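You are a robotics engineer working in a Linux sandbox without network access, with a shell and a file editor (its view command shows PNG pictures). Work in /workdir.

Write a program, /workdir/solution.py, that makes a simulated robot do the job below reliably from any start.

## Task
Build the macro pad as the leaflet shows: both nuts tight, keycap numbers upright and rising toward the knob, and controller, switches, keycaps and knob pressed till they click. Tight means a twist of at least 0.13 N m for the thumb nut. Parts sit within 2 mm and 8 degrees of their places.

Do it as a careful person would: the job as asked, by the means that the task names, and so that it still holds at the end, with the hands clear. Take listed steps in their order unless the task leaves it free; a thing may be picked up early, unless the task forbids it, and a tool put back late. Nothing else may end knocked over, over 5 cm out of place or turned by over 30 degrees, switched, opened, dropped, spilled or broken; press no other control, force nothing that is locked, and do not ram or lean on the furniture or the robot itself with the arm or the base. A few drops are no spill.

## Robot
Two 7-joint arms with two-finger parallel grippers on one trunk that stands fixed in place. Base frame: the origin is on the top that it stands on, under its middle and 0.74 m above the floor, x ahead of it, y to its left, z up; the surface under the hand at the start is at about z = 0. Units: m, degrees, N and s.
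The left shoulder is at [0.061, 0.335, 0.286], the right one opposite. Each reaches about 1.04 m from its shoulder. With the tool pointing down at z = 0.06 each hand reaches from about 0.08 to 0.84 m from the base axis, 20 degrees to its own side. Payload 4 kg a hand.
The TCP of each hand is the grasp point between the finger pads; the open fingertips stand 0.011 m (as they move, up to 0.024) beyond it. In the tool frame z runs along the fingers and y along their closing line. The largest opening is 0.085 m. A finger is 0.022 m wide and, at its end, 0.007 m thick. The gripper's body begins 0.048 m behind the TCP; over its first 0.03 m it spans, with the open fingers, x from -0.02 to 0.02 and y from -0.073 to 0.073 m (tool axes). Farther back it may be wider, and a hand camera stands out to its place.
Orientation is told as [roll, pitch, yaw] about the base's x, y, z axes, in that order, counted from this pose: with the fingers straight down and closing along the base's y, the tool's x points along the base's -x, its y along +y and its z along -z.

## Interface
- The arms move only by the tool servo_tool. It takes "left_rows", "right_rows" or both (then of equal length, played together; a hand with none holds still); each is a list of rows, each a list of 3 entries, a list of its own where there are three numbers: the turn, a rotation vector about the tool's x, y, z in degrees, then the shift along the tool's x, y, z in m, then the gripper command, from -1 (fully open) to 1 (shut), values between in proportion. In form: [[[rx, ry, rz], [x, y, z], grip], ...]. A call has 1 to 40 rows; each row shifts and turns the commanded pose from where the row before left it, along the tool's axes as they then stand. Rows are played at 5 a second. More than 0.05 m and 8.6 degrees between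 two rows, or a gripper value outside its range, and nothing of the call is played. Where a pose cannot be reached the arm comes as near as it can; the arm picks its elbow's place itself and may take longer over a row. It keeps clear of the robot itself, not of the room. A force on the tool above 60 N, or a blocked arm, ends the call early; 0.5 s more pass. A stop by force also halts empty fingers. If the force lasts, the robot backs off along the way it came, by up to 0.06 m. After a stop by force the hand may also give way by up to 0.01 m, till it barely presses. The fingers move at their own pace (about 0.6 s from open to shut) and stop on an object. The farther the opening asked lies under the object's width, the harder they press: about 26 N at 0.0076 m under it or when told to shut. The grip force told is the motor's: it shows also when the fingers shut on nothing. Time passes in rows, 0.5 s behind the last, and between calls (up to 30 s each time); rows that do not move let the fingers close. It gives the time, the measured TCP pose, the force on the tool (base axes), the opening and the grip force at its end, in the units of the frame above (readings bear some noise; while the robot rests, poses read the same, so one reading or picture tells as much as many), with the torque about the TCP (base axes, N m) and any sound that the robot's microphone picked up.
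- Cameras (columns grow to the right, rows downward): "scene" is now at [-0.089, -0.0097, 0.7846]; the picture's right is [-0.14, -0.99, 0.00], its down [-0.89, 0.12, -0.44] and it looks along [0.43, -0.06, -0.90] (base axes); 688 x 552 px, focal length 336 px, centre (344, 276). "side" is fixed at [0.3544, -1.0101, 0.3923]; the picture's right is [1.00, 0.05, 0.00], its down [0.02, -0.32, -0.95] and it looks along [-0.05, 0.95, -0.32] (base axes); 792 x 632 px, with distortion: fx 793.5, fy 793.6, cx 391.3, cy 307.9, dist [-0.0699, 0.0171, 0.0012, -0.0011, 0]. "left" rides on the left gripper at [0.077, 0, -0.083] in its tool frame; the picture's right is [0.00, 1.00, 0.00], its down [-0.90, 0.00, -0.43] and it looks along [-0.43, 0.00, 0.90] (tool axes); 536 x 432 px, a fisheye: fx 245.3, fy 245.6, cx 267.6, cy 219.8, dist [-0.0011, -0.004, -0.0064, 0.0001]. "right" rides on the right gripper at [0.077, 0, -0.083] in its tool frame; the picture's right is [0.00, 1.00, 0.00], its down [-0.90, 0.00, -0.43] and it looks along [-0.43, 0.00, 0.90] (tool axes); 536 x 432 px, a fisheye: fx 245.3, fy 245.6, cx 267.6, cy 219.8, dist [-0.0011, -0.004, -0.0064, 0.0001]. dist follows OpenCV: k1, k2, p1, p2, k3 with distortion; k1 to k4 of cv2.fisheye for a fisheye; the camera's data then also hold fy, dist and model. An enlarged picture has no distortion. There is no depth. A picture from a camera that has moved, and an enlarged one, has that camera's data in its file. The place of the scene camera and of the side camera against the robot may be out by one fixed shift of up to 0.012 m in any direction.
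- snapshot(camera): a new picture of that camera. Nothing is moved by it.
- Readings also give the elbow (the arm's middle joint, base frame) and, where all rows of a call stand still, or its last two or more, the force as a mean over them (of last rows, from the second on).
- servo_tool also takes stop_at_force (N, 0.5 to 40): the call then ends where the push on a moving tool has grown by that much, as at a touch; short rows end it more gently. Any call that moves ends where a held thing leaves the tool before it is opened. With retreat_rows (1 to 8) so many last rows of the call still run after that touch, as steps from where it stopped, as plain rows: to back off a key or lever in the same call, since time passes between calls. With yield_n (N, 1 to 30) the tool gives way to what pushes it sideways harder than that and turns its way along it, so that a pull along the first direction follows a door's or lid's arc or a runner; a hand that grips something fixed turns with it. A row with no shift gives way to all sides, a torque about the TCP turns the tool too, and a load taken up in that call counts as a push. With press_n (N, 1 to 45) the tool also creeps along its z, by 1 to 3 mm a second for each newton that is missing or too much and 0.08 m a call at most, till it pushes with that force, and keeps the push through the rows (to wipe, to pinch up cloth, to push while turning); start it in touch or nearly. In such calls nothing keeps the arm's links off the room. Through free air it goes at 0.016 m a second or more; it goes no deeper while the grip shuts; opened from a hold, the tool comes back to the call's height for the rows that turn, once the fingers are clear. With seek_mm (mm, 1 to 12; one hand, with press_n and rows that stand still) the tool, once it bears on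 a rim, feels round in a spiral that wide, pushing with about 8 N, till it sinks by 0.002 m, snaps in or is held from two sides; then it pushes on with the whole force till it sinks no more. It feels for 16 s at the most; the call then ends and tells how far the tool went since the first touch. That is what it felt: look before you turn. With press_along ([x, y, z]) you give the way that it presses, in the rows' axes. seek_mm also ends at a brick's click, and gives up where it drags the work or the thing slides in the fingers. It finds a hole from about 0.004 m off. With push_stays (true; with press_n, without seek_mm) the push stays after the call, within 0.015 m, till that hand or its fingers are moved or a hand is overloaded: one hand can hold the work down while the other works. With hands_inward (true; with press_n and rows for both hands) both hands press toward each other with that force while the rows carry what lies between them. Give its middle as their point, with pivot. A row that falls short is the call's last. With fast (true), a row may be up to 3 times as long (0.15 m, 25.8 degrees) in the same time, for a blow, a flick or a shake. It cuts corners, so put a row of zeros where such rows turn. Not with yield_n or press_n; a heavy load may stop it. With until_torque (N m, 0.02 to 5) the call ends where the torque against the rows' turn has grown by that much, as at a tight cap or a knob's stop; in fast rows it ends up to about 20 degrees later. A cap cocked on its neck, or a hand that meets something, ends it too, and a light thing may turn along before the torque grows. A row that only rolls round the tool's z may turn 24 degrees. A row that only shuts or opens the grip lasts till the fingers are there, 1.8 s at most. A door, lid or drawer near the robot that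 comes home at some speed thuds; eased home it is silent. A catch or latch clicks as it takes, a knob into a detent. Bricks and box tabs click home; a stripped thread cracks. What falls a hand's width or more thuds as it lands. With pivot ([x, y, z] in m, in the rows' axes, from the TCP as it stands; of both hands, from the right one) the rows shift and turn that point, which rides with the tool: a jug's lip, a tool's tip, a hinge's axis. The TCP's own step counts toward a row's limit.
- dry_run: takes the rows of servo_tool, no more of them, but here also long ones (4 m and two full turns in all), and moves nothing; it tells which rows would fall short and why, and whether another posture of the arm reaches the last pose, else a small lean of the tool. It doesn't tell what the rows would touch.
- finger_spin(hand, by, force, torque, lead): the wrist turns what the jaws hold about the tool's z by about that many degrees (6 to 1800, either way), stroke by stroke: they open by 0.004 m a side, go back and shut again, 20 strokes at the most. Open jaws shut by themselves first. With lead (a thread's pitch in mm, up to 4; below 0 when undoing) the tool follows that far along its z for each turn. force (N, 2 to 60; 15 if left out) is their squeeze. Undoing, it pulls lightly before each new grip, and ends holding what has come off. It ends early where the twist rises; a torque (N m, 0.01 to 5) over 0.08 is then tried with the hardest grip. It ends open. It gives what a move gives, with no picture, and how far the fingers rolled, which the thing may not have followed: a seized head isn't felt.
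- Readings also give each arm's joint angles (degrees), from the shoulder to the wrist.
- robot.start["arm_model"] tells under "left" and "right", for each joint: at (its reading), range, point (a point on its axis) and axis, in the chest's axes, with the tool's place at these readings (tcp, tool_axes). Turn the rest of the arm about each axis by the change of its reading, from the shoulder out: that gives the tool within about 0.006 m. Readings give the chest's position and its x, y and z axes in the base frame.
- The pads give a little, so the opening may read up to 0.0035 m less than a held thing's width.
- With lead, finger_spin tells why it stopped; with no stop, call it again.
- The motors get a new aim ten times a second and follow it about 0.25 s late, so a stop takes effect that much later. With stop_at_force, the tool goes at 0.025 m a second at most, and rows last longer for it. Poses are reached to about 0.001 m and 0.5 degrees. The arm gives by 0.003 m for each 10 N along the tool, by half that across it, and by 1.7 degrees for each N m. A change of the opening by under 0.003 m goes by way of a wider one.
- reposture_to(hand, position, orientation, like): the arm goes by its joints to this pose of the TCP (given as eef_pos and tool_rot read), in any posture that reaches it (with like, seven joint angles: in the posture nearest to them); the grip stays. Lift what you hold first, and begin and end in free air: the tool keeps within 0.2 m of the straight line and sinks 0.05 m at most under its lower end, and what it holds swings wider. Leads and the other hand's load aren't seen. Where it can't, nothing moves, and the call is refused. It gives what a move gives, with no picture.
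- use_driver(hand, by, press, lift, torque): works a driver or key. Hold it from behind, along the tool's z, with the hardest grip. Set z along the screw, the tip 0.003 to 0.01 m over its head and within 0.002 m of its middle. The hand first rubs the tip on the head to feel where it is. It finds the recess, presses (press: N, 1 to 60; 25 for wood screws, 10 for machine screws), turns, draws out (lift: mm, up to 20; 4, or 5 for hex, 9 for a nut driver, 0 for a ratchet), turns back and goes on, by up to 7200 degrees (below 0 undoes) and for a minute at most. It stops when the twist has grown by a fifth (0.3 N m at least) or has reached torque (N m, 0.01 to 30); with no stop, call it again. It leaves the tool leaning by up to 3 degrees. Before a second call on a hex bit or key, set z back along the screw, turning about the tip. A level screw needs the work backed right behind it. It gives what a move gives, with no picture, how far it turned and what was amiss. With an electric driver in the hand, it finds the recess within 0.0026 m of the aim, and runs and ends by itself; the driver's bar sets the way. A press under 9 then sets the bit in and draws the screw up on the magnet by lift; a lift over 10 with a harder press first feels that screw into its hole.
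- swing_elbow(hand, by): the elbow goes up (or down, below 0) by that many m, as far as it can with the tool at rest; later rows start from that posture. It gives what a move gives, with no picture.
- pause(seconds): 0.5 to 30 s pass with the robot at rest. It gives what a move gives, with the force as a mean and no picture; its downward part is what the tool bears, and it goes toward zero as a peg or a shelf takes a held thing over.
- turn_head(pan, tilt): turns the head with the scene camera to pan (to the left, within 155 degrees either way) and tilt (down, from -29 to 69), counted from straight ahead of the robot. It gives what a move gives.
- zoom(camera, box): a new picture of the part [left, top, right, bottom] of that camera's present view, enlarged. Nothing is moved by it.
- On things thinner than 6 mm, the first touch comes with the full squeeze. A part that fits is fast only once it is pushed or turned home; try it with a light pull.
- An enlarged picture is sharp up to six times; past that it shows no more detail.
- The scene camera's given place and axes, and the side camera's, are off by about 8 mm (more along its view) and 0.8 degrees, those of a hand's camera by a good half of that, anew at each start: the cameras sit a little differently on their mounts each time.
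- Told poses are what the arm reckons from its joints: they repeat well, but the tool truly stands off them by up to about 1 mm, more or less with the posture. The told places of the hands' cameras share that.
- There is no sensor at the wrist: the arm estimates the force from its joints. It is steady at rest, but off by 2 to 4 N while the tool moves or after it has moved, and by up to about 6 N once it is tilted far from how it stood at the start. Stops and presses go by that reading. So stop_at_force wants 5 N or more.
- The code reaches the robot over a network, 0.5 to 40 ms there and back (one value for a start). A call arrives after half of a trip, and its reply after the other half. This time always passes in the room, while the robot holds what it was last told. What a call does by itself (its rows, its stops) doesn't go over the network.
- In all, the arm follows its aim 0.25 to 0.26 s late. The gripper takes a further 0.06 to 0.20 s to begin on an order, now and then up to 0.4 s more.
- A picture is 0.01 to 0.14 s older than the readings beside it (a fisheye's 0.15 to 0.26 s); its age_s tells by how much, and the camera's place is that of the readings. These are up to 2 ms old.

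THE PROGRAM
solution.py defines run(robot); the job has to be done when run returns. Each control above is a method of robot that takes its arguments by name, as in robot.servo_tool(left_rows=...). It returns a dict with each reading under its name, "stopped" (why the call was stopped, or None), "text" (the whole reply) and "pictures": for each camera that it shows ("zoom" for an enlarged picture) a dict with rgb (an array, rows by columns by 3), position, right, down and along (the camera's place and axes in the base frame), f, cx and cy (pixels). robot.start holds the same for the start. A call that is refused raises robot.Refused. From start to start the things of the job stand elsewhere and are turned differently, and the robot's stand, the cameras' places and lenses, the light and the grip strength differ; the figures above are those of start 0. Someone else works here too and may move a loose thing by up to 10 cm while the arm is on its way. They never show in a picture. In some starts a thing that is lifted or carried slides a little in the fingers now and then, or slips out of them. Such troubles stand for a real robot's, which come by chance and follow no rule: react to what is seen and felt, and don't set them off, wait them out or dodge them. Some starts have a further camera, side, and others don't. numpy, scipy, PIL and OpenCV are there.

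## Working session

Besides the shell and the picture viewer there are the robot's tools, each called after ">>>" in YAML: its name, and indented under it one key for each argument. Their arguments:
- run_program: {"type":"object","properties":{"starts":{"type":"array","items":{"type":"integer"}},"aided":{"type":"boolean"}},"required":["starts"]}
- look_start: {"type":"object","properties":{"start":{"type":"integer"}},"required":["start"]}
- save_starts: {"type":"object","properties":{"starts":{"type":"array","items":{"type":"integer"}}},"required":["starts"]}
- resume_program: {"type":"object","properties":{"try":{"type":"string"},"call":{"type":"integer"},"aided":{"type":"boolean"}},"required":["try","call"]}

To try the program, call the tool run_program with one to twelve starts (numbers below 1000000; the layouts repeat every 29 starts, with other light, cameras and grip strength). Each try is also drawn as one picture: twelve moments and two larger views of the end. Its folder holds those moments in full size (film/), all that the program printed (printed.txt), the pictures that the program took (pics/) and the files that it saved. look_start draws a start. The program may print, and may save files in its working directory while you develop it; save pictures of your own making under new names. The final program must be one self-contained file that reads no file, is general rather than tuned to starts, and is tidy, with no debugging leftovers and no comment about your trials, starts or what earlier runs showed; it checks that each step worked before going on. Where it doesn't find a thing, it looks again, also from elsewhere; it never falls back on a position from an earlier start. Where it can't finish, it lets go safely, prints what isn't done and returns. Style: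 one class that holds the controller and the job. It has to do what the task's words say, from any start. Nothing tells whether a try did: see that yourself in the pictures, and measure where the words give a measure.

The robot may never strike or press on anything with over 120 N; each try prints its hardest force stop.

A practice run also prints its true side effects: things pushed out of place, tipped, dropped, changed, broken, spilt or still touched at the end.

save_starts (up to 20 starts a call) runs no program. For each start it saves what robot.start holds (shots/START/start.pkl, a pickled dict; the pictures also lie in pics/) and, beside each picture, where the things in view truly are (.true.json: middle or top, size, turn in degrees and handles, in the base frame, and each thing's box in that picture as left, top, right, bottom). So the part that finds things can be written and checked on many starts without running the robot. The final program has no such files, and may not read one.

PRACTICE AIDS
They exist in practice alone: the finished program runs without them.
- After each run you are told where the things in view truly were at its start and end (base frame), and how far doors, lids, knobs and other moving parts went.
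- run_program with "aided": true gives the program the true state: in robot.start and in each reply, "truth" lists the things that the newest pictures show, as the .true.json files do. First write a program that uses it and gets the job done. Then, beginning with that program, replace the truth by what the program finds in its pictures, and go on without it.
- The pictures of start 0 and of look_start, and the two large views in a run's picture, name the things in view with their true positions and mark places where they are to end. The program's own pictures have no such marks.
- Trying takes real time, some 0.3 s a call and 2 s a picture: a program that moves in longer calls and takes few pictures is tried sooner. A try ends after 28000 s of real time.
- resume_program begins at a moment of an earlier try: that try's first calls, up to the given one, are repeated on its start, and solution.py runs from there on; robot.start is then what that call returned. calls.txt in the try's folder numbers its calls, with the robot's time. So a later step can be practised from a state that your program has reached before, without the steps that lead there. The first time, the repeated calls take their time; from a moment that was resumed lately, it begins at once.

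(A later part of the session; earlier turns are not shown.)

```bash
cd /workdir && cat src/p6d_job.py dev/hooks.py dev/off.py build.py lg.sh
```

```text
    # ------------------------------------------------------------ the pad

    def note_fitted(self, part, seat):
        self.fitted.append((part, seat))
        self.update_assembly()

    def update_assembly(self):
        pieces = list(self.kit.base.model.pieces)
        for part, seat in self.fitted:
            pieces += placed(part.model.pieces, seat)
        self.assembly = edge_model(pieces, 0.8)

    def find_pad(self):
        """Finds the base with all that is on it."""
        whole = Record(**{**vars(self.kit.base), "model": self.assembly})
        if self.fitted:
            whole.colours = ("dark", "yellow", "green", "grey")
        found = self.find(whole, None if self.pad is None else self.pad[:3, 3])
        self.pad = fit(self.assembly, levelled(found.pose), [found.view], (3, 3, 0.7, 0.1, 0.1, 2))

    def correct_scene_camera(self):
        """Shifts what the head's camera saw by as much as it is out at the base."""
        seen = [fit(self.assembly, shift(x, y) @ self.pad, self.surveys[:1], (10, 10, 0.01, 0.01, 0.01, 1), (4, 3, 2, 1.3))
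                for x, y in itertools.product(np.arange(-0.024, 0.025, 0.008), repeat=2)]
        seen = max(seen, key=lambda pose: match(self.assembly, pose, self.surveys[:1]))
        self.scene_error = shift(*(self.pad - seen)[:2, 3])
        for view in self.surveys:
            view.pose = self.scene_error @ view.pose
        self.update_room()
        dev.note("scene error", self.scene_error[:2, 3] / MM)  #dev

    def measure_pad(self, views, cover):
        """Measures the pad anew in views from close by; tells whether it is still where it was."""
        for view in views:
            view.covers = [view.covers[0], cover]
        pose = fit(self.assembly, levelled(self.pad), views, (1.5, 1.5, 0.5, 0.15, 0.15, 0.4), (20, 12, 8, 5, 3, 2, 1.3))
        clear = match(self.assembly, pose, views)
        dev.show("pad", views[0], [(self.assembly, pose)], clear, difference(pose, self.pad)[:3] / MM, dev.pp(pose))  #dev
        if clear > 0.45:
            self.pad = pose
        return clear > 0.45

    # ------------------------------------------------------------ setting parts in

    def height_in_seat(self, part, pose, seat):
        """How high above its seat a part is, given its pose in the pad's frame; None if it is beside it or askew."""
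        own, step = inverse(seat) @ pose, 360 if part.legend else part.likeness
        skew = 0 if part.round else abs((heading(own) + step / 2) % step - step / 2)
        dev.note("off", own[:3, 3] / MM, tilt(own), skew)  #dev
        straight = np.linalg.norm(own[:2, 3]) < 1.8 * MM and max(tilt(own), skew) < (3 if part.long else 8)
        return own[2, 3] if straight and own[2, 3] > -2.5 * MM else None

    def set_in(self, hand, seat):
        """Carries the held part to its seat and lowers it in as far as it goes lightly; tells whether it went in."""
        load = self.held[hand]
        part, arrived, misses = load.part, False, 0

        def tool_at(height):
            if part.round:
                way.target = seat @ turn("z", heading(inverse(self.pad) @ way.column.bottom @ load.pose))
            return self.pad @ raised(way.target, height) @ inverse(load.pose)

        for _ in range(6):
            way = self.seating(hand, load, seat)
            if way is None:
                break
            dev.note("seating", way.cost, way.height, way.column.gap, np.round(way.column.joints), tilt(way.column.bottom))  #dev
            if not arrived or angle(way.column.top, self.aim[hand]) > 25:
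                if arrived:
                    self.leave(hand)
                arrived = self.enter(way.column)
                if not (arrived and self.measure_held(hand)):
                    break
                if angle(tool_at(0), way.column.bottom) > 3:
                    continue
            planned = tool_at(0)
            views = self.look_at_seat(hand, seat, tool_at(part.entry + (0.014 if part.long else 0.009)))
            if not self.measure_held(hand, views):
                break
            if not self.measure_pad(views, (part.model, self.tool(hand) @ load.pose)):
                self.leave(hand)
                self.find_pad()
                arrived = False
                continue
            if distance(planned, tool_at(0)) > 0.008 or angle(planned, tool_at(0)) > 4:
                continue
            if part.long:
                self.glide(hand, tool_at(part.entry + 0.014))
                self.glide(hand, tool_at(part.entry + 0.006), 0.05)
                if not self.measure_held(hand):
                    break
            self.nudge(hand, tool_at(part.entry + 2.5 * MM))
            self.clicked = False
            stopped = self.glide(hand, tool_at(way.height + min(part.slack[0], 0)), 0.01, stop_at_force=7)
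            dev.note("set in", stopped, (inverse(self.pad @ way.target) @ self.tool(hand) @ load.pose)[:3, 3] / MM, self.reading[f"{hand}_wrist_force"])  #dev
            self.measure_held(hand)
            height = self.height_in_seat(part, inverse(self.pad) @ self.tool(hand) @ load.pose, seat)
            if self.clicked or height is not None and height < part.started:
                return True
            self.glide(hand, raised(self.aim[hand], max(part.entry - (height or 0), 0) + 0.005), 0.04)
            misses += 1
            if misses == 3 or not self.holds(hand):
                break
        self.leave(hand)
        return False

    def look_at_seat(self, hand, seat, above):
        """Pictures of the held part and its seat together; a long part is held aside to show the studs."""
        load = self.held[hand]
        if not load.part.long:
            self.glide(hand, raised(above, 0.018))
            self.glide(hand, above, stop_at_force=10)
            return [self.look(hand, apply(self.pad @ seat, (0, 0, load.part.entry + 0.005)), 4.5)]
        aside = max((above @ shift(y=side * 0.05) for side in (-1, 1)),
                    key=lambda tool: self.clearance(hand, self.joints(hand), tool, load.width, load))
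        self.glide(hand, raised(aside, 0.025))
        self.glide(hand, aside, 0.08)
        between = (aside[:3, 3] - above[:3, 3]) / 2
        return [self.look(hand, apply(self.pad, (x * MM, y * MM, 0.035)) + between, 2.8) for x, y in STUDS]

    def install(self, part, seat):
        """Fetches a part and fixes it in its seat, starting over whenever a step does not work out."""
        near, self.failed_grasps, self.clicked = None, [], False
        for _ in range(14):
            found = self.find(part, near, self.pad @ seat)
            near, self.lost_at = apply(found.pose, part.middle), None
            plan = self.plan_pick(part, found, seat)
            hand = plan.column.hand
            picked = self.pick_up(found, plan)
            if picked or self.lost_at is not None:
                for view in self.surveys:
                    view.covers.append((part.model, found.pose))
            went_in = picked and plan.seat is not None and self.set_in(hand, seat)
            fell_in = self.lost_at is not None and np.linalg.norm((self.lost_at - (self.pad @ seat)[:3, 3])[:2]) < 0.035
            if (went_in or fell_in) and self.fasten(hand, part, seat):
                return
            if self.holds(hand):
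                near = self.put_down(hand)
            elif picked or self.lost_at is not None:
                near = (self.pad @ seat)[:3, 3] if self.lost_at is None else self.lost_at
        raise RuntimeError(f"the {part.name} would not go into its place")

    # ------------------------------------------------------------ fixing parts

    def see_in_seat(self, hand, part, seat):
        """The pose of a part that is in or on its seat, in the pad's frame; None if it is not there."""
        places = [(x * MM, y * MM, 0) for x, y in STUDS] if part.long else [part.middle]
        views = [self.look(hand, apply(self.pad @ seat, place), 4.5) for place in places]
        if not self.measure_pad(views, (part.model, self.pad @ seat @ shift(z=part.entry / 4))):
            return None
        for view in views:
            view.covers = view.covers[:1]
        headings = np.arange(0, part.likeness, 7.5) if part.round else [0]
        starts = [self.pad @ raised(seat, height) @ turn("z", by)
                  for height in np.arange(0, part.entry, MM) for by in headings]
        pose = search(part.model, starts, views, (0.4, 0.4, 2, 1.5, 1.5, 6), 3)
        clear = match(part.model, pose, views)
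        dev.show("seated", views[-1], [(part.model, pose)], clear, dev.pp(inverse(self.pad @ seat) @ pose))  #dev
        return inverse(self.pad) @ pose if clear > 0.8 * part.clear else None

    def free_roll(self, hand):
        """How far the hand can be rolled back and forth from where it is; the elbow swings along."""
        limits = []
        for way in (-5, 5):
            joints, by = self.joints(hand), 0
            while abs(by) < 300:
                step = np.r_[0, 0, 0, np.radians(way) * self.aim[hand][:3, 2]]
                before, joints = joints, follow(hand, joints, step)
                beyond = np.maximum(JOINT_LOW - joints, joints - JOINT_HIGH) > 0
                beyond[2] = abs(joints[2]) > 50
                gap = self.clearance(hand, joints, self.aim[hand] @ turn("z", by + way), 0.03)
                tighter = gap < self.clearance(hand, before, self.aim[hand] @ turn("z", by), 0.03)
                if (beyond & (np.abs(joints) > np.abs(before))).any() or gap < 0.008 and tighter:
                    break
                by += way
            limits.append(by)
        return limits

    def reach_for(self, hand, tools, opening):
        """Goes to just above the handiest of some tool poses over the pad, each with a cost; gives its column."""
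        options = []
        for other in (hand, other_hand(hand)):
            columns = [(self.column(other, tool, opening, 0.015), cost) for tool, cost in tools]
            options += [(self.effort(column) + cost + (other != hand), column) for column, cost in columns if column]
        for _, column in sorted(options, key=lambda option: option[0])[:3]:
            self.glide(hand, raised(self.aim[hand], max(column.near[2, 3] - self.aim[hand][2, 3], 0)), 0.08)
            self.opening[column.hand] = opening
            beside = column.hand == hand and np.abs(column.joints - self.joints(hand)).max() < 40
            if not beside:
                self.leave(hand, 0)
            if beside or self.enter(column):
                self.glide(column.hand, column.near, 0.08)
                return column
        raise RuntimeError("neither hand reaches the pad")

    def screw_down(self, hand, seat):
        """Runs the nut down its stud, and on till the hardest grip slips round it; tells whether it is tight.

        The nut looks the same every 22.5 degrees. Each stroke is half of that off a whole number of these,
        so the next picture shows whether the nut went along.
        """
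        nut, width, stuck = self.kit.nut, 17.7 * MM, 0
        pose = inverse(self.pad) @ self.tool(hand) @ self.held[hand].pose if self.holds(hand) else seat
        for _ in range(100):
            back, forth = self.free_roll(hand)
            dev.note("roll", back, forth, self.joints(hand))  #dev
            regrip = not self.holds(hand) or back < -30 and forth < min(turns_left(pose, seat), 100)
            if regrip:
                self.held[hand] = None
                self.set_opening(hand, width + 8 * MM)
                self.roll(hand, back)
                pose, forth = self.see_in_seat(hand, nut, seat), self.free_roll(hand)[1]
                if pose is None:
                    return False
                place = apply(self.pad @ pose, (0, 0, 4.5 * MM + finger_reach(width)))
                self.nudge(hand, upright_tool(place, heading(self.aim[hand])))
                self.set_opening(hand, 0)
                self.held[hand] = Record(part=nut, pose=inverse(self.tool(hand)) @ self.pad @ pose, width=width)
                self.glide(hand, raised(self.aim[hand], -MM))
            by, before = (min(turns_left(pose, seat), forth) - 11.25) // 22.5 * 22.5 + 11.25, pose
            if by < 30 or self.roll(hand, by, by / 360 * PITCH):
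                return False
            pose = self.see_in_seat(hand, nut, seat)
            if pose is None or not self.holds(hand):
                return False
            turned = abs((heading(pose) - heading(before) + 11.25) % 22.5 - 11.25)
            stuck = stuck + (0.5 if regrip else 1) if turned < 4 and before[2, 3] - seat[2, 3] < 1.2 * MM else 0
            dev.note("stroke", by, (pose[2, 3] - seat[2, 3]) / MM, turned, self.width(hand) / MM, self.reading[f"{hand}_wrist_force"], heading(self.pad))  #dev
            if stuck >= 2:
                return True
        return False

    def press(self, hand, part, seat, hard):
        """Presses on a part with the shut fingers, till it clicks if it is one that does; tells with which hand."""
        top, tips, tools = apply(self.pad @ seat, part.top), fingertips(0), []
        aside = 3.4 * MM * (part is self.kit.switch)  # one finger only, lest the stem wedge between the two
        for by, lean in itertools.product(range(0, 360, 30), (0, 15, -15, 30, 45)):
            tool = upright_tool((0, 0, 0), heading(self.pad) + by, lean)
            tool = shift(*(top - apply(tool, (-7.4 * MM * np.sign(lean), aside, finger_reach(0))))) @ tool
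            gap = gaps(self.assembly, apply(inverse(self.pad) @ tool, tips)).min()
            tools.append((raised(tool, part.slack[1] + 2 * MM), 0.02 * abs(lean) + 0.3 * max(2 - gap / MM, 0)))
        column = self.reach_for(hand, tools, 0)
        self.nudge(column.hand, column.bottom)
        for force in ((24, 32) if hard else (24,)) if part.clicks else (8,):
            depth = part.slack[1] + 2 * MM + force * ARM_GIVE
            self.glide(column.hand, raised(column.bottom, -depth), 0.015, stop_at_force=force + 8)
            dev.note("press", force, (self.tool(column.hand)[2, 3] - column.bottom[2, 3] + part.slack[1]) / MM + 2, self.reading[f"{column.hand}_wrist_force"])  #dev
            if self.clicked:
                break
        self.glide(column.hand, column.near, 0.08)
        return column.hand

    def fasten(self, hand, part, seat):
        """Fixes a part that has been set, or has fallen, into its seat; tells whether it then sits as it should."""
        nut, in_seat = part is self.kit.nut, self.holds(hand)
        for attempt in range(5):
            if nut and in_seat and attempt:
                place = apply(self.pad @ seat, (0, 0, 0.034))
                hand = self.reach_for(hand, [(upright_tool(place, by), 0) for by in range(0, 360, 30)], 0.026).hand
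            fixed = in_seat and (not nut or self.screw_down(hand, seat))
            self.let_go(hand)
            if in_seat and not nut and (part.clicks or attempt):
                hand = self.press(hand, part, seat, attempt > 0)
            else:
                self.glide(hand, raised(self.aim[hand], 0.025), 0.08)
            self.opening[hand] = 0.05
            self.leave(hand, 0)
            if not in_seat:
                hand = self.hover(apply(self.pad, seat[:3, 3]), 0.17, [hand, other_hand(hand)]) or hand
            pose = self.see_in_seat(hand, part, seat)
            height = None if pose is None else self.height_in_seat(part, pose, seat)
            in_seat = height is not None and height < part.entry - (not part.clicks) * 2 * MM
            flush = in_seat and height < 1.4 * MM
            if part.clicks and self.clicked and fixed:
                done = flush or not in_seat or attempt > 1
            else:
                done = flush and fixed and (attempt > 1 or not part.clicks)
            if done:
                self.note_fitted(part, seat @ turn("z", heading(pose) if nut else 0))
                return True
            if not in_seat:
                break
        return False

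    def press_loosened(self):
        """Where something was heard to pop, presses the parts that were fitted before once more."""
        tops = {tuple(np.round(seat[:2, 3], 3)): (part, seat) for part, seat in self.fitted[:-1] if part.clicks}
        for _ in range(3):
            pops, self.pops = self.pops, []
            for part, seat in tops.values():
                covered = distance(seat, self.fitted[-1][1]) < 0.008
                if not covered and any(np.linalg.norm((pop - (self.pad @ seat)[:3, 3])[:2]) < 0.03 for pop in pops):
                    self.leave(self.press(min(HANDS, key=self.is_parked), part, seat, False), 0)

    # ------------------------------------------------------------ the job

    def steps(self):
        kit = self.kit
        parts = [kit.board, kit.plate, kit.nut, kit.controller, kit.switch, *kit.caps, kit.knob]
        return [(part, seat) for part in parts for seat in part.seats]

    def build(self):
        if self.pad is None:
            for hand in HANDS:
                self.park(hand)
                self.calibrate(hand)
            self.survey()
            self.update_assembly()
            self.find_pad()
            self.correct_scene_camera()
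        for part, seat in self.steps()[len(self.fitted):]:
            dev.checkpoint(self, part)  #dev
            self.install(part, seat)
            self.press_loosened()
        dev.checkpoint(self, None)  #dev

    def withdraw(self):
        """Lays down whatever is still held and takes both hands away from the table."""
        for hand in HANDS:
            if self.holds(hand):
                self.leave(hand)
                self.put_down(hand)
            self.leave(hand, 0)
            self.park(hand)

    def run(self):
        for work in (self.build, self.withdraw):
            try:
                work()
            except (RuntimeError, self.robot.Refused) as trouble:
                print(f"Cannot go on: {trouble}.")
        left = [part.name for part, _ in self.steps()[len(self.fitted):]]
        print(f"Not fitted: {', '.join(left)}." if left else "The macro pad is built.")


def run(robot):
    dev.prepare(robot)  #dev
    builder = MacroPadBuilder(robot)
    dev.restore(builder)  #dev
    builder.run()
# development hooks (exec'd into the dev solution's namespace)
import pickle,os,sys,time,json
class Dev:
    n=0; calls=0; log=None; t=0; cfg={}
    def fmt(s,a):
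        if isinstance(a,(float,np.floating)): return f"{a:.3f}"
        if isinstance(a,np.ndarray): return '['+' '.join(f"{x:.2f}" if abs(x)<1e4 and x!=int(x) else f"{x:.0f}" for x in a.ravel())+']'
        if isinstance(a,(tuple,list)): return '('+' '.join(s.fmt(x) for x in a)+')'
        return str(a).split(' hand): the force on the tool changed')[0]
    def note(s,*a):
        if s.log is None: s.log=open('log.txt','w',buffering=1); s.t0=time.time()
        print(f"c{s.calls} t{s.t:.0f} r{time.time()-s.t0:.0f}",*map(s.fmt,a),file=s.log)
    def pp(s,T): return f"[{T[0,3]*1000:.1f} {T[1,3]*1000:.1f} {T[2,3]*1000:.1f}] yaw {heading(T):.1f} tilt {tilt(T):.1f}"
    def called(s,b,control,args,reply):
        s.calls+=1; s.t=reply.get('t',s.t)
        txt=reply.get('text','')
        if control not in('zoom','snapshot'):
            extra=[l for l in txt.split('\n') if l.strip() and not l.startswith(('t:','left_','right_','chest','head pan','stopped','left joints allow','right joints allow'))]
            extra=[l for l in extra if not l.startswith('stops so far')]
            if extra: s.note('TEXT',control,extra)
        if reply.get('stopped') and 'stop_at_force' not in args: s.note('STOP',control,reply['stopped'][:110],[(b.tool(h)[:3,3],b.joints(h)) for h in HANDS])
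    def show(s,name,view,items,*a):
        s.n+=1; name=f"{s.calls:03d}_{name.replace(' ','')}"; s.note(name,*a); os.makedirs('dbg',exist_ok=True)
        im=np.clip(view.rgb[:,:,::-1]*1.35,0,255).astype(np.uint8).copy()
        for model,pose in items:
            idx,px,n=visible_edges(model,pose,view,900)
            if not len(idx): continue
            o,c=nearest_edges(view,px,n,1.5); w=c*np.exp(-0.5*(o/1.5)**2)
            for p,k in zip(px,w): cv2.circle(im,(int(round(p[0]*8)),int(round(p[1]*8))),6,(255,255,0) if k>0.4 else (255,0,255),-1,cv2.LINE_AA,3)
        cv2.imwrite(f'dbg/{name}.jpg',im)
        pickle.dump(dict(png=cv2.imencode('.jpg',view.rgb,[1,97])[1],pose=view.pose,f=view.f,centre=view.centre,poses=[p for _,p in items],covers=[p for _,p in view.covers],width=s.b.reading['left_width'],width_r=s.b.reading['right_width']),open(f'dbg/{name}.pkl','wb'))
    def peek(s,b,hand,name,point):
        if s.cfg.get('peek'): s.show(name,b.look(hand,point,5),[])
    def drop(s,b,hand):
        load=b.held[hand]; key=len(b.fitted)
        if load and key in s.cfg.get('drop',[]) and key not in s.__dict__.setdefault('dropped',set()):
            s.dropped.add(key); rng=np.random.default_rng(key+int(1e4*abs(b.pad[0,3])))
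            b.glide(hand,b.aim[hand]@turn('y',rng.uniform(-10,25)))
            b.let_go(hand); b.lost_at=b.tool(hand)[:3,3]; s.note('DROPPED',b.lost_at)
    def state(s,b):
        d={k:v for k,v in vars(b).items() if k not in('robot','reading','kit','assembly','room','fitted')}
        d['fitted']=[(p.name,seat) for p,seat in b.fitted]
        d['surveys']=[Record(rgb=v.rgb,pose=v.pose,f=v.f,centre=v.centre) for v in b.surveys[:7]]; d['covers']=b.surveys[0].covers
        return d
    def checkpoint(s,b,part):
        s.note('=====',len(b.fitted),part and part.name)
        if s.cfg.get('save',True): pickle.dump(s.state(b),open(f'state_{s.calls}.pkl','wb'))
        if len(b.fitted)>=s.cfg.get('until',99): raise RuntimeError('until')
    def prepare(s,robot):
        if robot.start['t']>0: robot.start['pictures']=dict(left=None,right=None)
    def restore(s,b):
        s.b=b; s.cfg=json.load(open('/workdir/dev/cfg.json'))
        if b.robot.start['t']>0:
            d=pickle.load(open(s.cfg['state'],'rb')); s.calls=int(s.cfg['state'].split('_')[-1][:-4])
            parts={p.name:p for p,_ in b.steps()}
            d['fitted']=[(parts[n],seat) for n,seat in d['fitted']]
            d['surveys']=[add_tints(make_view(dict(rgb=v.rgb,f=v.f,cx=v.centre[0]+.5,cy=v.centre[1]+.5),v.pose)) for v in d['surveys']]
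            for v in d['surveys']: v.covers=list(d.get('covers',[]))
            vars(b).update(d); b.update_room(); b.update_assembly()
            if 'exp' in s.cfg:
                b.aim={h:b.tool(h) for h in HANDS}; b.opening={h:b.width(h) for h in HANDS}; s.calls=s.cfg.get('call',s.calls)
                b.build=lambda: globals()['exp%d'%s.cfg['exp']](b)
dev=Dev()
if os.path.exists('/workdir/dev/exp.py'): exec(open('/workdir/dev/exp.py').read())
# offline builder from a state pkl
import sys,pickle,glob,time
sys.path.insert(0,'/workdir')
exec(open('/workdir/solution.py').read())
exec(open('/workdir/dev/lib.py').read()) if 0 else None
np.set_printoptions(precision=3,suppress=True,linewidth=170)
dev.note=lambda *a: None
def ob(path):
    d=pickle.load(open(path,'rb'))
    b=MacroPadBuilder.__new__(MacroPadBuilder); b.kit=make_kit(); vars(b).update(d)
    parts={p.name:p for p,_ in b.steps()}
    b.fitted=[(parts[n],seat) for n,seat in d['fitted']]
    b.surveys=[add_tints(make_view(dict(rgb=v.rgb,f=v.f,cx=v.centre[0]+.5,cy=v.centre[1]+.5),v.pose)) for v in d['surveys']]
    b.reading={}
    for h in HANDS: b.reading.update({f'{h}_width':0.03,f'{h}_joint angles':PARKED})
    b.update_room(); b.update_assembly(); return b
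def dbg(path):
    d=pickle.load(open(path,'rb')); rgb=cv2.imdecode(d['png'],1)
    v=add_tints(make_view(dict(rgb=rgb,f=d['f'],cx=d['centre'][0]+.5,cy=d['centre'][1]+.5),d['pose'])); v.poses=d['poses']; v.d=d
    return v
import sys,glob,json,re
src=''.join(open(f).read() for f in sorted(glob.glob('/workdir/src/p*.py')))
if sys.argv[1:2]==['final']:
    src=''.join(l for l in src.splitlines(True) if not l.rstrip().endswith('#dev'))
else:
    cfg=dict(a.split('=') for a in sys.argv[1:]); cfg={k:(v if k=='state' else json.loads(v)) for k,v in cfg.items()}
    json.dump(cfg,open('/workdir/dev/cfg.json','w'))
    hooks=open('/workdir/dev/hooks.py').read()
    src=src.replace("def run(robot):",hooks+"\n\ndef run(robot):")
open('/workdir/solution.py','w').write(src); compile(src,'solution.py','exec'); print(len(src.splitlines()),'lines')
#!/bin/bash
# lg.sh run [from] [to] : filtered log
awk -v a=${2:-0} -v b=${3:-99999} '{c=substr($1,2)+0; if(c>=a&&c<=b) print}' /workdir/runs/$1/log.txt | grep -v -E "${EX:-rivals| roll }" | sed -E 's/ r[0-9]+ / /; s/ [0-9]+_([a-zA-Z])/ \1/' | cut -c1-${W:-170}
```

```bash
cd /workdir && for r in runs/028_start*; do echo == $r; awk '/=====/{p=$6" "$7} / grasp /{print p, $5,$6,$7,$8,$9,$10,$11,$12}' $r/log.txt | tr '\n' ';' | cut -c1-1200; echo; done
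```

```text
== runs/028_start0
board  left (0 -17.422 16.067 0) 3.275 0.470 0.406;board  left (0 -106.682 0.661 0) 4.474 0.463 0.376;board  left (0 -107.423 0.691 0) 4.368 0.464 0.372;board  left (0 -107.304 0.368 0) 4.313 0.464 0.368;board  left (0 -107.282 0.408 0) 4.483 0.463 0.375;board  left (0 -107.276 0.271 0) 4.547 0.463 0.377;board  left (0 -107.234 0.216 0) 4.248 0.464 0.365;board  left (0 -107.224 0.277 0) 4.413 0.463 0.372;board  left (0 -107.260 0.796 0) 4.520 0.463 0.378;board  left (0 -107.017 0.219 0) 4.446 0.463 0.373;

== runs/028_start1
board  right (0 177.710 0.521 0) 0.281 0.487 0.513;board  right (90 5.706 0.496 30) 9.039 0.714 0.474;plate  right (90 -103.327 -0.322 0) 0.445 0.364 0.021;nut  left (56.250 146.816 0 0) 0.000 0.743 0.002;nut  right (146.250 78.237 -1 0) 0.000 0.743 0.044;controller  right (0 111.780 10 0) 2.000 0.184 1.635;switch  left (0 -197.252 0 0) 4.000 0.110 2.512;switch  left (0 -225.841 -21 0) 2.000 0.294 2.128;switch  left (0 131.905 31 0) 2.000 0.779 0.247;switch  left (0 -54.148 20 0) 2.000 0.294 1.854;switch  left (0 242.362 30 0) 2.000 0.782 0.256;switch  left (0 238.484 30 0) 2.000 0.782 0.256;switch  left (0 238.192 30 0) 2.000 0.782 0.313;switch  left (90 253.633 0 0) 0.000 0.800 0.007;switch  left (0 34.020 31 0) 2.000 0.778 0.709;switch  left (0 -146.119 -31 0) 2.000 0.780 1.237;switch  left (0 33.894 31 0) 2.000 0.782 2.157;keycap F1 left (90 -85.719 0 0) 0.000 0.688 0.001;keycap F2 left (90 -87.370 0 0) 2.000 0.660 0.145;keycap F2 left (90 -88.298 1 0) 2.000 0.660 0.155;keycap F3 left (90 -84.618 -2 0) 2.000 0.660 0.194;keycap F4 left (90 -87.510 0 0) 2.000 0.660 0.145;keycap F5 left (90 -113.365 0 0) 2.000 0.660 0.145;keycap F6 left (90 71.186 0 0) 2.000 0.660 0.232;knob  righ

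== runs/028_start10
board  left (90 -89.913 -0.254 0) 0.623 0.714 0.111;plate  right (90 86.872 -0.091 0) 0.080 0.370 0.177;plate  left (90 150.011 -0.061 0) 3.705 0.316 0.613;nut  right (33.750 113.473 30 0) 6.000 0.791 0.686;nut  left (146.250 254.224 0 0) 0.000 0.743 0.005;nut  left (168.750 262.628 0 0) 0.000 0.743 0.009;controller  left (0 -60.585 0 0) 2.000 0.485 0.566;switch  left (0 180.291 30 0) 2.000 0.780 0.357;switch  left (0 -259.524 0 0) 2.000 0.790 0.710;switch  left (0 -119.084 0 0) 0.000 0.791 0.666;switch  left (0 -120.325 0 0) 0.000 0.791 0.671;switch  left (0 -121.093 0 0) 0.000 0.791 0.672;switch  left (0 -116.983 0 0) 0.000 0.791 0.670;switch  left (0 -118.320 0 0) 0.000 0.791 0.673;switch  left (0 -112.020 0 0) 0.000 0.791 0.671;switch  left (0 -119.046 0 0) 0.000 0.791 0.673;switch  left (0 -119.916 0 0) 0.000 0.785 0.038;

== runs/028_start12
board  left (0 -91.630 0.263 0) 0.072 0.488 0.004;board  right (90 -0.095 -0.190 -30) 8.703 0.714 0.523;plate  right (90 98.512 0.033 0) 1.109 0.354 0.233;nut  left (123.750 237.122 0 0) 0.000 0.900 0.006;nut  right (78.750 194.575 0 0) 0.000 0.743 0.001;nut  right (168.750 256.727 0 0) 0.000 0.743 0.000;controller  left (0 -79.178 19 0) 0.000 0.099 2.086;switch  right (0 159.917 30 0) 2.000 0.781 0.358;switch  right (0 -26.972 -31 0) 2.000 0.782 0.930;switch  right (0 88.544 22 0) 2.000 0.393 1.628;

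== runs/028_start13
board  left (90 -87.216 -2.583 0) 3.053 0.715 0.413;plate  left (90 -91.771 -0.140 0) 0.367 0.366 0.215;nut  left (123.750 40.933 0 0) 0.000 0.743 0.233;nut  right (146.250 68.422 0 0) 0.000 0.743 0.008;controller  left (0 12.353 0 0) 2.000 0.486 0.579;switch  right (0 95.081 31 0) 2.000 0.779 0.276;switch  left (0 95.846 30 0) 2.000 0.778 0.218;switch  left (0 89.259 31 0) 2.000 0.781 0.226;switch  right (0 118.828 31 0) 2.000 0.779 0.462;switch  left (0 243.198 31 0) 2.000 0.781 0.224;switch  right (0 48.269 30 0) 2.000 0.782 0.229;switch  left (0 -123.599 30 0) 4.000 0.699 0.862;switch  left (0 61.524 31 0) 2.000 0.778 0.222;keycap F1 left (90 -106.310 0 0) 0.000 0.688 0.005;keycap F2 left (90 54.391 0 0) 2.000 0.660 0.144;keycap F3 left (90 -90.406 -1 0) 2.000 0.660 0.170;keycap F4 left (90 46.861 0 0) 2.000 0.660 0.149;keycap F5 left (90 -106.880 -3 0) 2.000 0.660 0.228;keycap F6 left (90 -110.751 0 0) 2.000 0.660 0.149;knob  right (82.500 3.535 45 0) 4.000 0.053 8.613;knob  right (7.500 -89.641 0 0) 2.000 0.934 2.820;knob  right (112.500 27.073 5 0) 2.000 0.687 0.948;knob  right (172.500 -181.442 45 0) 8.000 0.048 5.171;knob  right (172.500 -180.696 55 0) 4.000 0.792 4.842;kn

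== runs/028_start16
board  right (90 88.029 3.110 -15) 4.607 0.715 0.382;

== runs/028_start19
board  left (90 -87.691 0.073 0) 1.549 0.714 0.047;plate  left (90 -86.976 -0.203 0) 0.661 0.361 0.225;nut  left (146.250 252.780 0 0) 0.000 0.743 0.000;nut  right (146.250 68.092 0 0) 0.000 0.743 0.002;nut  right (146.250 73.784 0 0) 0.000 0.743 0.000;

== runs/028_start2
board  right (90 89.655 0.242 0) 0.502 0.714 0.216;plate  right (90 89.954 0.152 0) 0.685 0.361 0.278;nut  left (168.750 253.265 0 0) 0.000 0.743 0.003;nut  right (146.250 70.623 0 0) 0.000 0.743 0.004;controller  right (0 -222.549 0 0) 2.000 0.484 0.489;controller  left (0 -23.293 -10 0) 2.000 0.224 2.281;switch  right (0 1.968 32 0) 2.000 0.778 0.342;switch  left (0 112.740 30 0) 2.000 0.780 0.211;switch  left (0 44.919 31 0) 2.000 0.782 0.262;switch  left (0 258.510 30 0) 2.000 0.782 0.225;switch  left (0 -129.203 -21 0) 2.000 0.292 2.153;switch  left (0 49.487 31 0) 2.000 0.780 0.217;keycap F1 left (0 -156.756 -1 0) 0.000 0.688 0.106;keycap F2 right (90 6.239 0 0) 2.000 0.660 0.433;keycap F3 left (90 -113.461 7 0) 2.000 0.585 0.585;keycap F4 right (90 109.024 0 0) 0.000 0.688 0.221;keycap F5 left (90 -73.477 -1 0) 2.000 0.659 0.186;keycap F6 left (90 -92.887 -1 0) 2.000 0.659 0.184;knob  right (7.500 94.086 0 0) 0.000 0.687 0.001;

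== runs/028_start3
board  right (90 105.127 -0.050 0) 1.928 0.714 0.316;plate  right (90 85.905 -0.076 0) 0.450 0.364 0.101;nut  left (123.750 220.723 30 0) 6.000 0.790 0.633;nut  left (123.750 233.524 0 0) 0.000 0.743 0.080;nut  left (168.750 265.271 30 0) 6.000 0.752 0.678;nut  left (168.750 262.494 0 0) 0.000 0.743 0.000;controller  right (0 26.607 1 0) 2.000 0.486 0.431;switch  left (0 117.056 31 0) 2.000 0.778 0.423;switch  left (0 4.702 -12 0) 2.000 0.169 2.348;switch  left (0 183.925 31 0) 2.000 0.782 0.263;switch  right (0 102.328 31 0) 2.000 0.779 0.221;switch  right (0 102.333 31 0) 2.000 0.780 0.389;switch  right (0 -22.341 -11 0) 4.000 0.101 3.897;switch  left (0 61.217 31 0) 2.000 0.780 0.215;switch  right (0 89.741 1 0) 4.000 0.115 2.462;switch  left (0 213.366 32 0) 2.000 0.778 0.227;switch  left (0 3.837 32 0) 2.000 0.779 0.311;switch  left (0 79.768 31 0) 2.000 0.778 0.223;switch  left (0 238.637 30 0) 2.000 0.780 0.241;keycap F1 right (90 88.171 0 0) 0.000 0.688 0.076;keycap F2 left (90 31.352 -10 0) 2.000 0.508 1.245;keycap F3 left (90 -111.619 8 0) 2.000 0.556 0.689;keycap F4 left (0 -86.130 -15 0) 4.000 0.515 7.086;keycap F4 left (0 93.665 -15 0) 0.000 0.507 6.828;keycap F4 left 

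== runs/028_start5
board  left (90 180.326 -0.111 0) 18.028 0.289 1.270;board  left (90 -2.088 2.755 -30) 10.170 0.715 0.733;plate  left (90 -77.035 -0.166 0) 0.030 0.371 0.205;nut  left (168.750 262.779 0 0) 0.000 0.743 0.000;nut  left (146.250 255.683 0 0) 0.000 0.743 0.000;controller  left (0 -42.324 1 0) 2.000 0.486 0.575;switch  right (0 169.757 30 0) 2.000 0.779 0.356;switch  right (0 161.646 30 0) 0.000 0.667 0.564;switch  right (0 47.591 -31 0) 2.000 0.780 0.866;switch  right (0 46.420 31 0) 2.000 0.782 0.233;switch  right (0 88.655 45 0) 6.000 0.727 1.135;switch  right (0 89.067 30 0) 4.000 0.634 1.529;switch  right (0 88.554 15 0) 6.000 0.759 1.980;switch  right (0 -90.845 -25 0) 8.000 0.755 1.952;switch  right (0 -91.328 0 0) 0.000 0.791 1.806;switch  right (0 -91.509 30 0) 6.000 0.777 2.263;switch  right (0 88.211 15 0) 6.000 0.759 0.537;switch  right (0 269.624 32 0) 2.000 0.778 0.516;switch  right (0 -18.942 45 0) 6.000 0.759 2.361;

== runs/028_start6
board  left (90 -77.310 -0.087 0) 0.835 0.714 0.170;plate  left (90 -111.739 -0.311 0) 4.486 0.308 0.285;nut  left (168.750 269.807 0 0) 0.000 0.743 0.012;nut  left (146.250 244.840 0 0) 0.000 0.743 0.003;nut  left (11.250 -14.955 -15 0) 0.000 1.000 1.342;nut  right (146.250 79.244 0 0) 0.000 0.743 0.076;controller  right (0 -28.801 -1 0) 2.000 0.485 0.589;switch  left (0 168.333 30 0) 2.000 0.780 0.353;switch  right (0 -209.638 -1 0) 4.000 0.111 2.594;switch  right (0 -85.842 32 0) 2.000 0.780 0.306;switch  left (0 -13.568 31 0) 2.000 0.779 0.333;switch  right (0 216.612 30 0) 2.000 0.782 0.252;switch  right (0 -58.970 30 0) 2.000 0.780 0.300;switch  left (90 239.368 0 0) 0.000 0.800 0.189;

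== runs/028_start8
board  right (90 89.887 0.271 30) 10.210 0.714 0.393;board  right (90 89.270 -7.980 15) 7.544 0.717 0.626;board  right (90 89.330 -5.386 15) 6.516 0.716 0.587;board  right (90 89.037 -7.700 15) 10.894 0.719 0.662;board  right (90 89.219 -5.280 15) 8.875 0.717 0.627;board  right (90 89.371 -6.948 15) 6.210 0.716 0.589;board  right (90 89.016 -5.419 15) 12.866 0.719 0.693;board  right (90 88.821 -8.428 15) 10.633 0.720 0.587;board  right (90 89.326 -7.708 15) 7.291 0.717 0.669;board  right (90 89.247 -7.696 30) 11.344 0.717 0.647;
```

```bash
cd /workdir && python3 - <<'E'
import glob,re
for f in sorted(glob.glob('runs/028_start*/log.txt')):
    L=open(f).read().splitlines()
    for i,l in enumerate(L):
        if ' grasp ' in l:
            t=l.split(')')[1].split()
            if float(t[1])<0.3:
                print(f.split('/')[1], l[:90])
                for m in L[i+1:i+16]:
                    if ' grasp ' in m or '=====' in m: print('     ',m[:60]); break
                    if any(k in m for k in('held','shut','off ','set in','TEXT','STOP')): print('     ',re.sub(r' r\d+ ',' ',m)[:130])
E
```

```text
028_start1 c461 t562 r914 grasp right (0 111.780 10 0) 2.000 0.184 1.635 2.410 0.025 [70 64 -0 39 -7 
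      c470 t578 shut 0.018 35.500 (0.000 0.700 1.000)
      c475 t582 475_held 0.743 [-0.06 -0.76 -0.84] [-0.47 -0.11 0.13] 0.018
      c478 t590 478_held 0.758 [-0.08 1.29 -0.52] [0.05 0.34 0.15] 0.018
      c482 t593 482_held 0.764 [0.34 0.40 0.07] [-0.14 0.34 -0.02] 0.018
      c487 t597 set in None [-0.32 -0.28 1.72] (-1.200 0.400 0.000)
      c489 t598 489_held 0.765 [-0.05 0.10 -0.26] [-0.22 -0.33 -0.12] 0.018
      c489 t598 off [-0.21 -0.38 1.98] 0.344 0.223
      c494 t604 TEXT servo_tool (heard: snap)
028_start1 c509 t629 r998 grasp left (0 -197.252 0 0) 4.000 0.110 2.512 3.417 0.029 [13 24 37 130 -26
      c517 t651 shut 0.016 35.800 (0.900 0.900 1.000)
      c521 t654 521_held 0.776 [0.18 -0.22 -0.08] [-0.21 0.20 0.09] 0.016
      c524 t658 524_held 0.826 [0.11 1.15 -0.36] [0.04 0.11 0.01] 0.016
      c528 t662 528_held 0.842 [-0.24 -0.30 0.29] [-0.29 -0.12 0.08] 0.016
      c533 t666 set in None [-0.06 -0.23 2.66] (-0.500 1.100 1.300)
      c535 t667 535_held 0.751 [0.25 0.04 -0.29] [-0.04 0.30 -0.19] 0.016
      c535 t667 off [-0.15 0.06 3.23] 0.462 0.025
      c541 t674 TEXT servo_tool (heard: snap)
028_start1 c549 t682 r1054 grasp left (0 -225.841 -21 0) 2.000 0.294 2.128 2.566 0.023 [-14 24 0 129 
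      c559 t695 shut 0.013 35.500 (2.300 0.100 -0.100)
      c564 t699 564_held 0.779 [-0.72 0.03 0.35] [2.85 6.24 -0.35] 0.013
      c567 t707 567_held 0.719 [0.45 -0.61 0.15] [-0.17 0.28 -0.09] 0.013
      c571 t710 571_held 0.723 [0.33 -0.21 0.18] [0.23 0.33 0.25] 0.013
      c573 t712 set in None [-0.02 0.09 2.27] (0.600 0.900 0.400)
      c575 t713 575_held 0.675 [0.12 -0.06 0.01] [-0.40 0.47 -0.14] 0.013
      c575 t713 off [0.04 0.14 2.37] 0.689 0.162
      c583 t721 TEXT servo_tool (heard: snap)
028_start1 c629 t773 r1165 grasp left (0 -54.148 20 0) 2.000 0.294 1.854 2.362 0.023 [59 30 -30 121 6
      c636 t786 shut 0.016 35.500 (0.300 0.000 -0.100)
      c641 t790 641_held 0.747 [0.35 -0.10 -0.31] [2.49 -0.62 -1.60] 0.016
      c645 t798 645_held 0.735 [-0.16 -0.51 -0.08] [0.33 -0.01 0.06] 0.016
      c649 t801 649_held 0.745 [-0.04 -0.21 0.07] [0.77 0.11 0.15] 0.016
      c651 t803 set in None [0.01 0.35 4.55] (0.000 0.300 1.400)
      c653 t804 653_held 0.719 [0.31 0.20 -0.33] [-0.30 0.74 -0.01] 0.016
      c653 t804 off [0.82 -0.20 5.03] 0.723 0.317
      c667 t823 r1219 grasp left (0 242.362 30 0) 2.000 0.782 0.25
028_start12 c466 t593 r952 grasp left (0 -79.178 19 0) 0.000 0.099 2.086 2.643 0.024 [-64 33 0 109 -14
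      c473 t602 shut 0.018 21.600 (-0.900 -1.400 1.900)
      c478 t606 478_held 0.763 [0.37 -0.30 -0.03] [0.31 0.58 0.16] 0.018
      c481 t612 481_held 0.762 [-0.61 -0.16 -0.17] [0.06 0.39 -0.00] 0.018
      c485 t615 485_held 0.755 [0.17 0.47 0.18] [-0.15 -0.44 -0.29] 0.018
      c487 t617 set in None [-0.09 -0.17 0.93] (-0.200 -0.200 0.900)
      c489 t618 489_held 0.715 [-0.08 -0.07 -0.21] [-0.48 0.21 -0.06] 0.018
      c489 t618 off [-0.02 0.07 1.30] 0.585 0.000
      c497 t626 TEXT servo_tool (heard: snap)
028_start13 c987 t1254 r1709 grasp right (82.500 3.535 45 0) 4.000 0.053 8.613 9.470 0.005 [61 38 -0 1
      c1010 t1290 r1745 grasp right (7.500 -89.641 0 0) 2.000 0.93
028_start13 c1063 t1348 r1815 grasp right (172.500 -181.442 45 0) 8.000 0.048 5.171 5.286 0.035 [35 54
      c1070 t1360 shut 0.000 25.100 (0.900 -2.200 1.200)
028_start2 c401 t499 r879 grasp left (0 -23.293 -10 0) 2.000 0.224 2.281 3.110 0.023 [-4 21 0 130 7 3
      c409 t515 shut 0.018 29.200 (-0.300 1.400 0.500)
      c414 t519 414_held 0.762 [0.16 -0.20 0.25] [-0.01 0.34 0.04] 0.018
      c417 t523 417_held 0.741 [-0.20 0.26 0.13] [-0.10 -0.24 -0.05] 0.018
      c421 t526 421_held 0.743 [0.04 0.03 -0.04] [0.03 -0.18 0.06] 0.018
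      c424 t529 set in None [-0.16 0.38 1.65] (-0.400 -0.200 2.100)
      c426 t530 426_held 0.775 [0.02 -0.45 0.04] [0.00 0.17 -0.05] 0.018
      c426 t530 off [-0.51 0.49 1.61] 0.095 0.178
      c431 t536 TEXT servo_tool (heard: snap)
028_start2 c605 t768 r1216 grasp left (0 -129.203 -21 0) 2.000 0.292 2.153 2.448 0.022 [81 26 0 125 2
      c613 t782 shut 0.015 28.900 (1.500 -0.500 1.300)
      c618 t786 618_held 0.720 [0.07 -0.29 -0.03] [1.17 0.30 1.52] 0.015
      c622 t791 622_held 0.761 [-0.39 0.25 -0.08] [-0.75 -0.30 -0.67] 0.015
      c626 t794 626_held 0.757 [0.08 -0.14 0.02] [-0.27 0.12 -0.09] 0.015
      c631 t798 set in None [0.13 -0.08 2.64] (0.000 -0.200 1.500)
      c633 t799 633_held 0.701 [-0.14 -0.05 -0.23] [0.31 0.40 0.09] 0.015
      c633 t799 off [-0.11 -0.06 2.95] 0.631 0.016
      c638 t806 TEXT servo_tool (heard: snap)
028_start3 c542 t658 r1110 grasp left (0 4.702 -12 0) 2.000 0.169 2.348 2.773 0.026 [4 41 0 88 -2 62 
      c549 t667 shut 0.016 41.400 (1.600 1.900 0.800)
      c554 t671 554_held 0.715 [0.26 -0.65 -0.57] [-6.07 0.56 -5.07] 0.016
      c567 t685 r1145 grasp left (0 183.925 31 0) 2.000 0.782 0.26
028_start3 c658 t810 r1285 grasp right (0 -22.341 -11 0) 4.000 0.101 3.897 4.207 0.029 [77 48 -0 74 -
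      c665 t821 shut 0.015 41.600 (-1.500 -1.100 1.100)
      c670 t824 670_held 0.582 [0.01 -0.76 0.13] [-3.61 -0.72 -2.31] 0.015
      c674 t834 674_held 0.580 [-0.95 0.30 0.06] [9.99 1.13 3.34] 0.015
      c686 t847 r1324 grasp left (0 61.217 31 0) 2.000 0.780 0.215
028_start3 c734 t921 r1406 grasp right (0 89.741 1 0) 4.000 0.115 2.462 3.038 0.025 [89 37 -0 96 -0 4
      c741 t934 shut 0.016 42.300 (-1.100 0.300 0.100)
      c745 t937 745_held 0.718 [0.20 0.27 -0.59] [-4.25 0.08 -5.00] 0.016
      c755 t948 r1435 grasp left (0 213.366 32 0) 2.000 0.778 0.22
028_start3 c1152 t1447 r2023 grasp left (90 5.786 -15 0) 6.000 0.291 8.537 8.633 0.043 [56 45 0 82 -1
      c1165 t1460 r2043 grasp left (90 -84.736 15 0) 2.000 0.563 7
028_start3 c1177 t1476 r2061 grasp left (90 -174.089 30 0) 8.000 0.041 8.638 8.856 0.041 [48 53 0 71 
      c1187 t1491 shut 0.000 33.100 (1.000 0.900 -0.800)
      c1194 t1497 r2084 grasp left (90 -174.178 45 0) 0.000 0.101 
028_start3 c1194 t1497 r2084 grasp left (90 -174.178 45 0) 0.000 0.101 8.381 8.447 0.036 [43 62 0 59 
      c1201 t1507 shut 0.000 33.900 (1.700 0.200 1.200)
028_start5 c24 t42 r40 grasp left (90 180.326 -0.111 0) 18.028 0.289 1.270 1.605 0.021 [-17 23 -37 13
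      c34 t53 shut 0.035 23.900 (0.400 -0.700 2.200)
      c39 t56 039_held 0.827 [-1.47 -0.97 -8.61] [5.00 -4.64 0.22] 0.035
      c48 t74 r83 grasp left (90 -2.088 2.755 -30) 10.170 0.715 0.
028_start6 c538 t666 r1028 grasp right (0 -209.638 -1 0) 4.000 0.111 2.594 2.913 0.019 [77 57 -0 52 1
      c548 t677 shut 0.014 33.700 (-0.100 1.000 1.100)
      c552 t680 552_held 0.664 [1.63 -0.96 0.53] [-8.40 2.82 -6.27] 0.014
      c562 t691 r1056 grasp right (0 -85.842 32 0) 2.000 0.780 0.3
```

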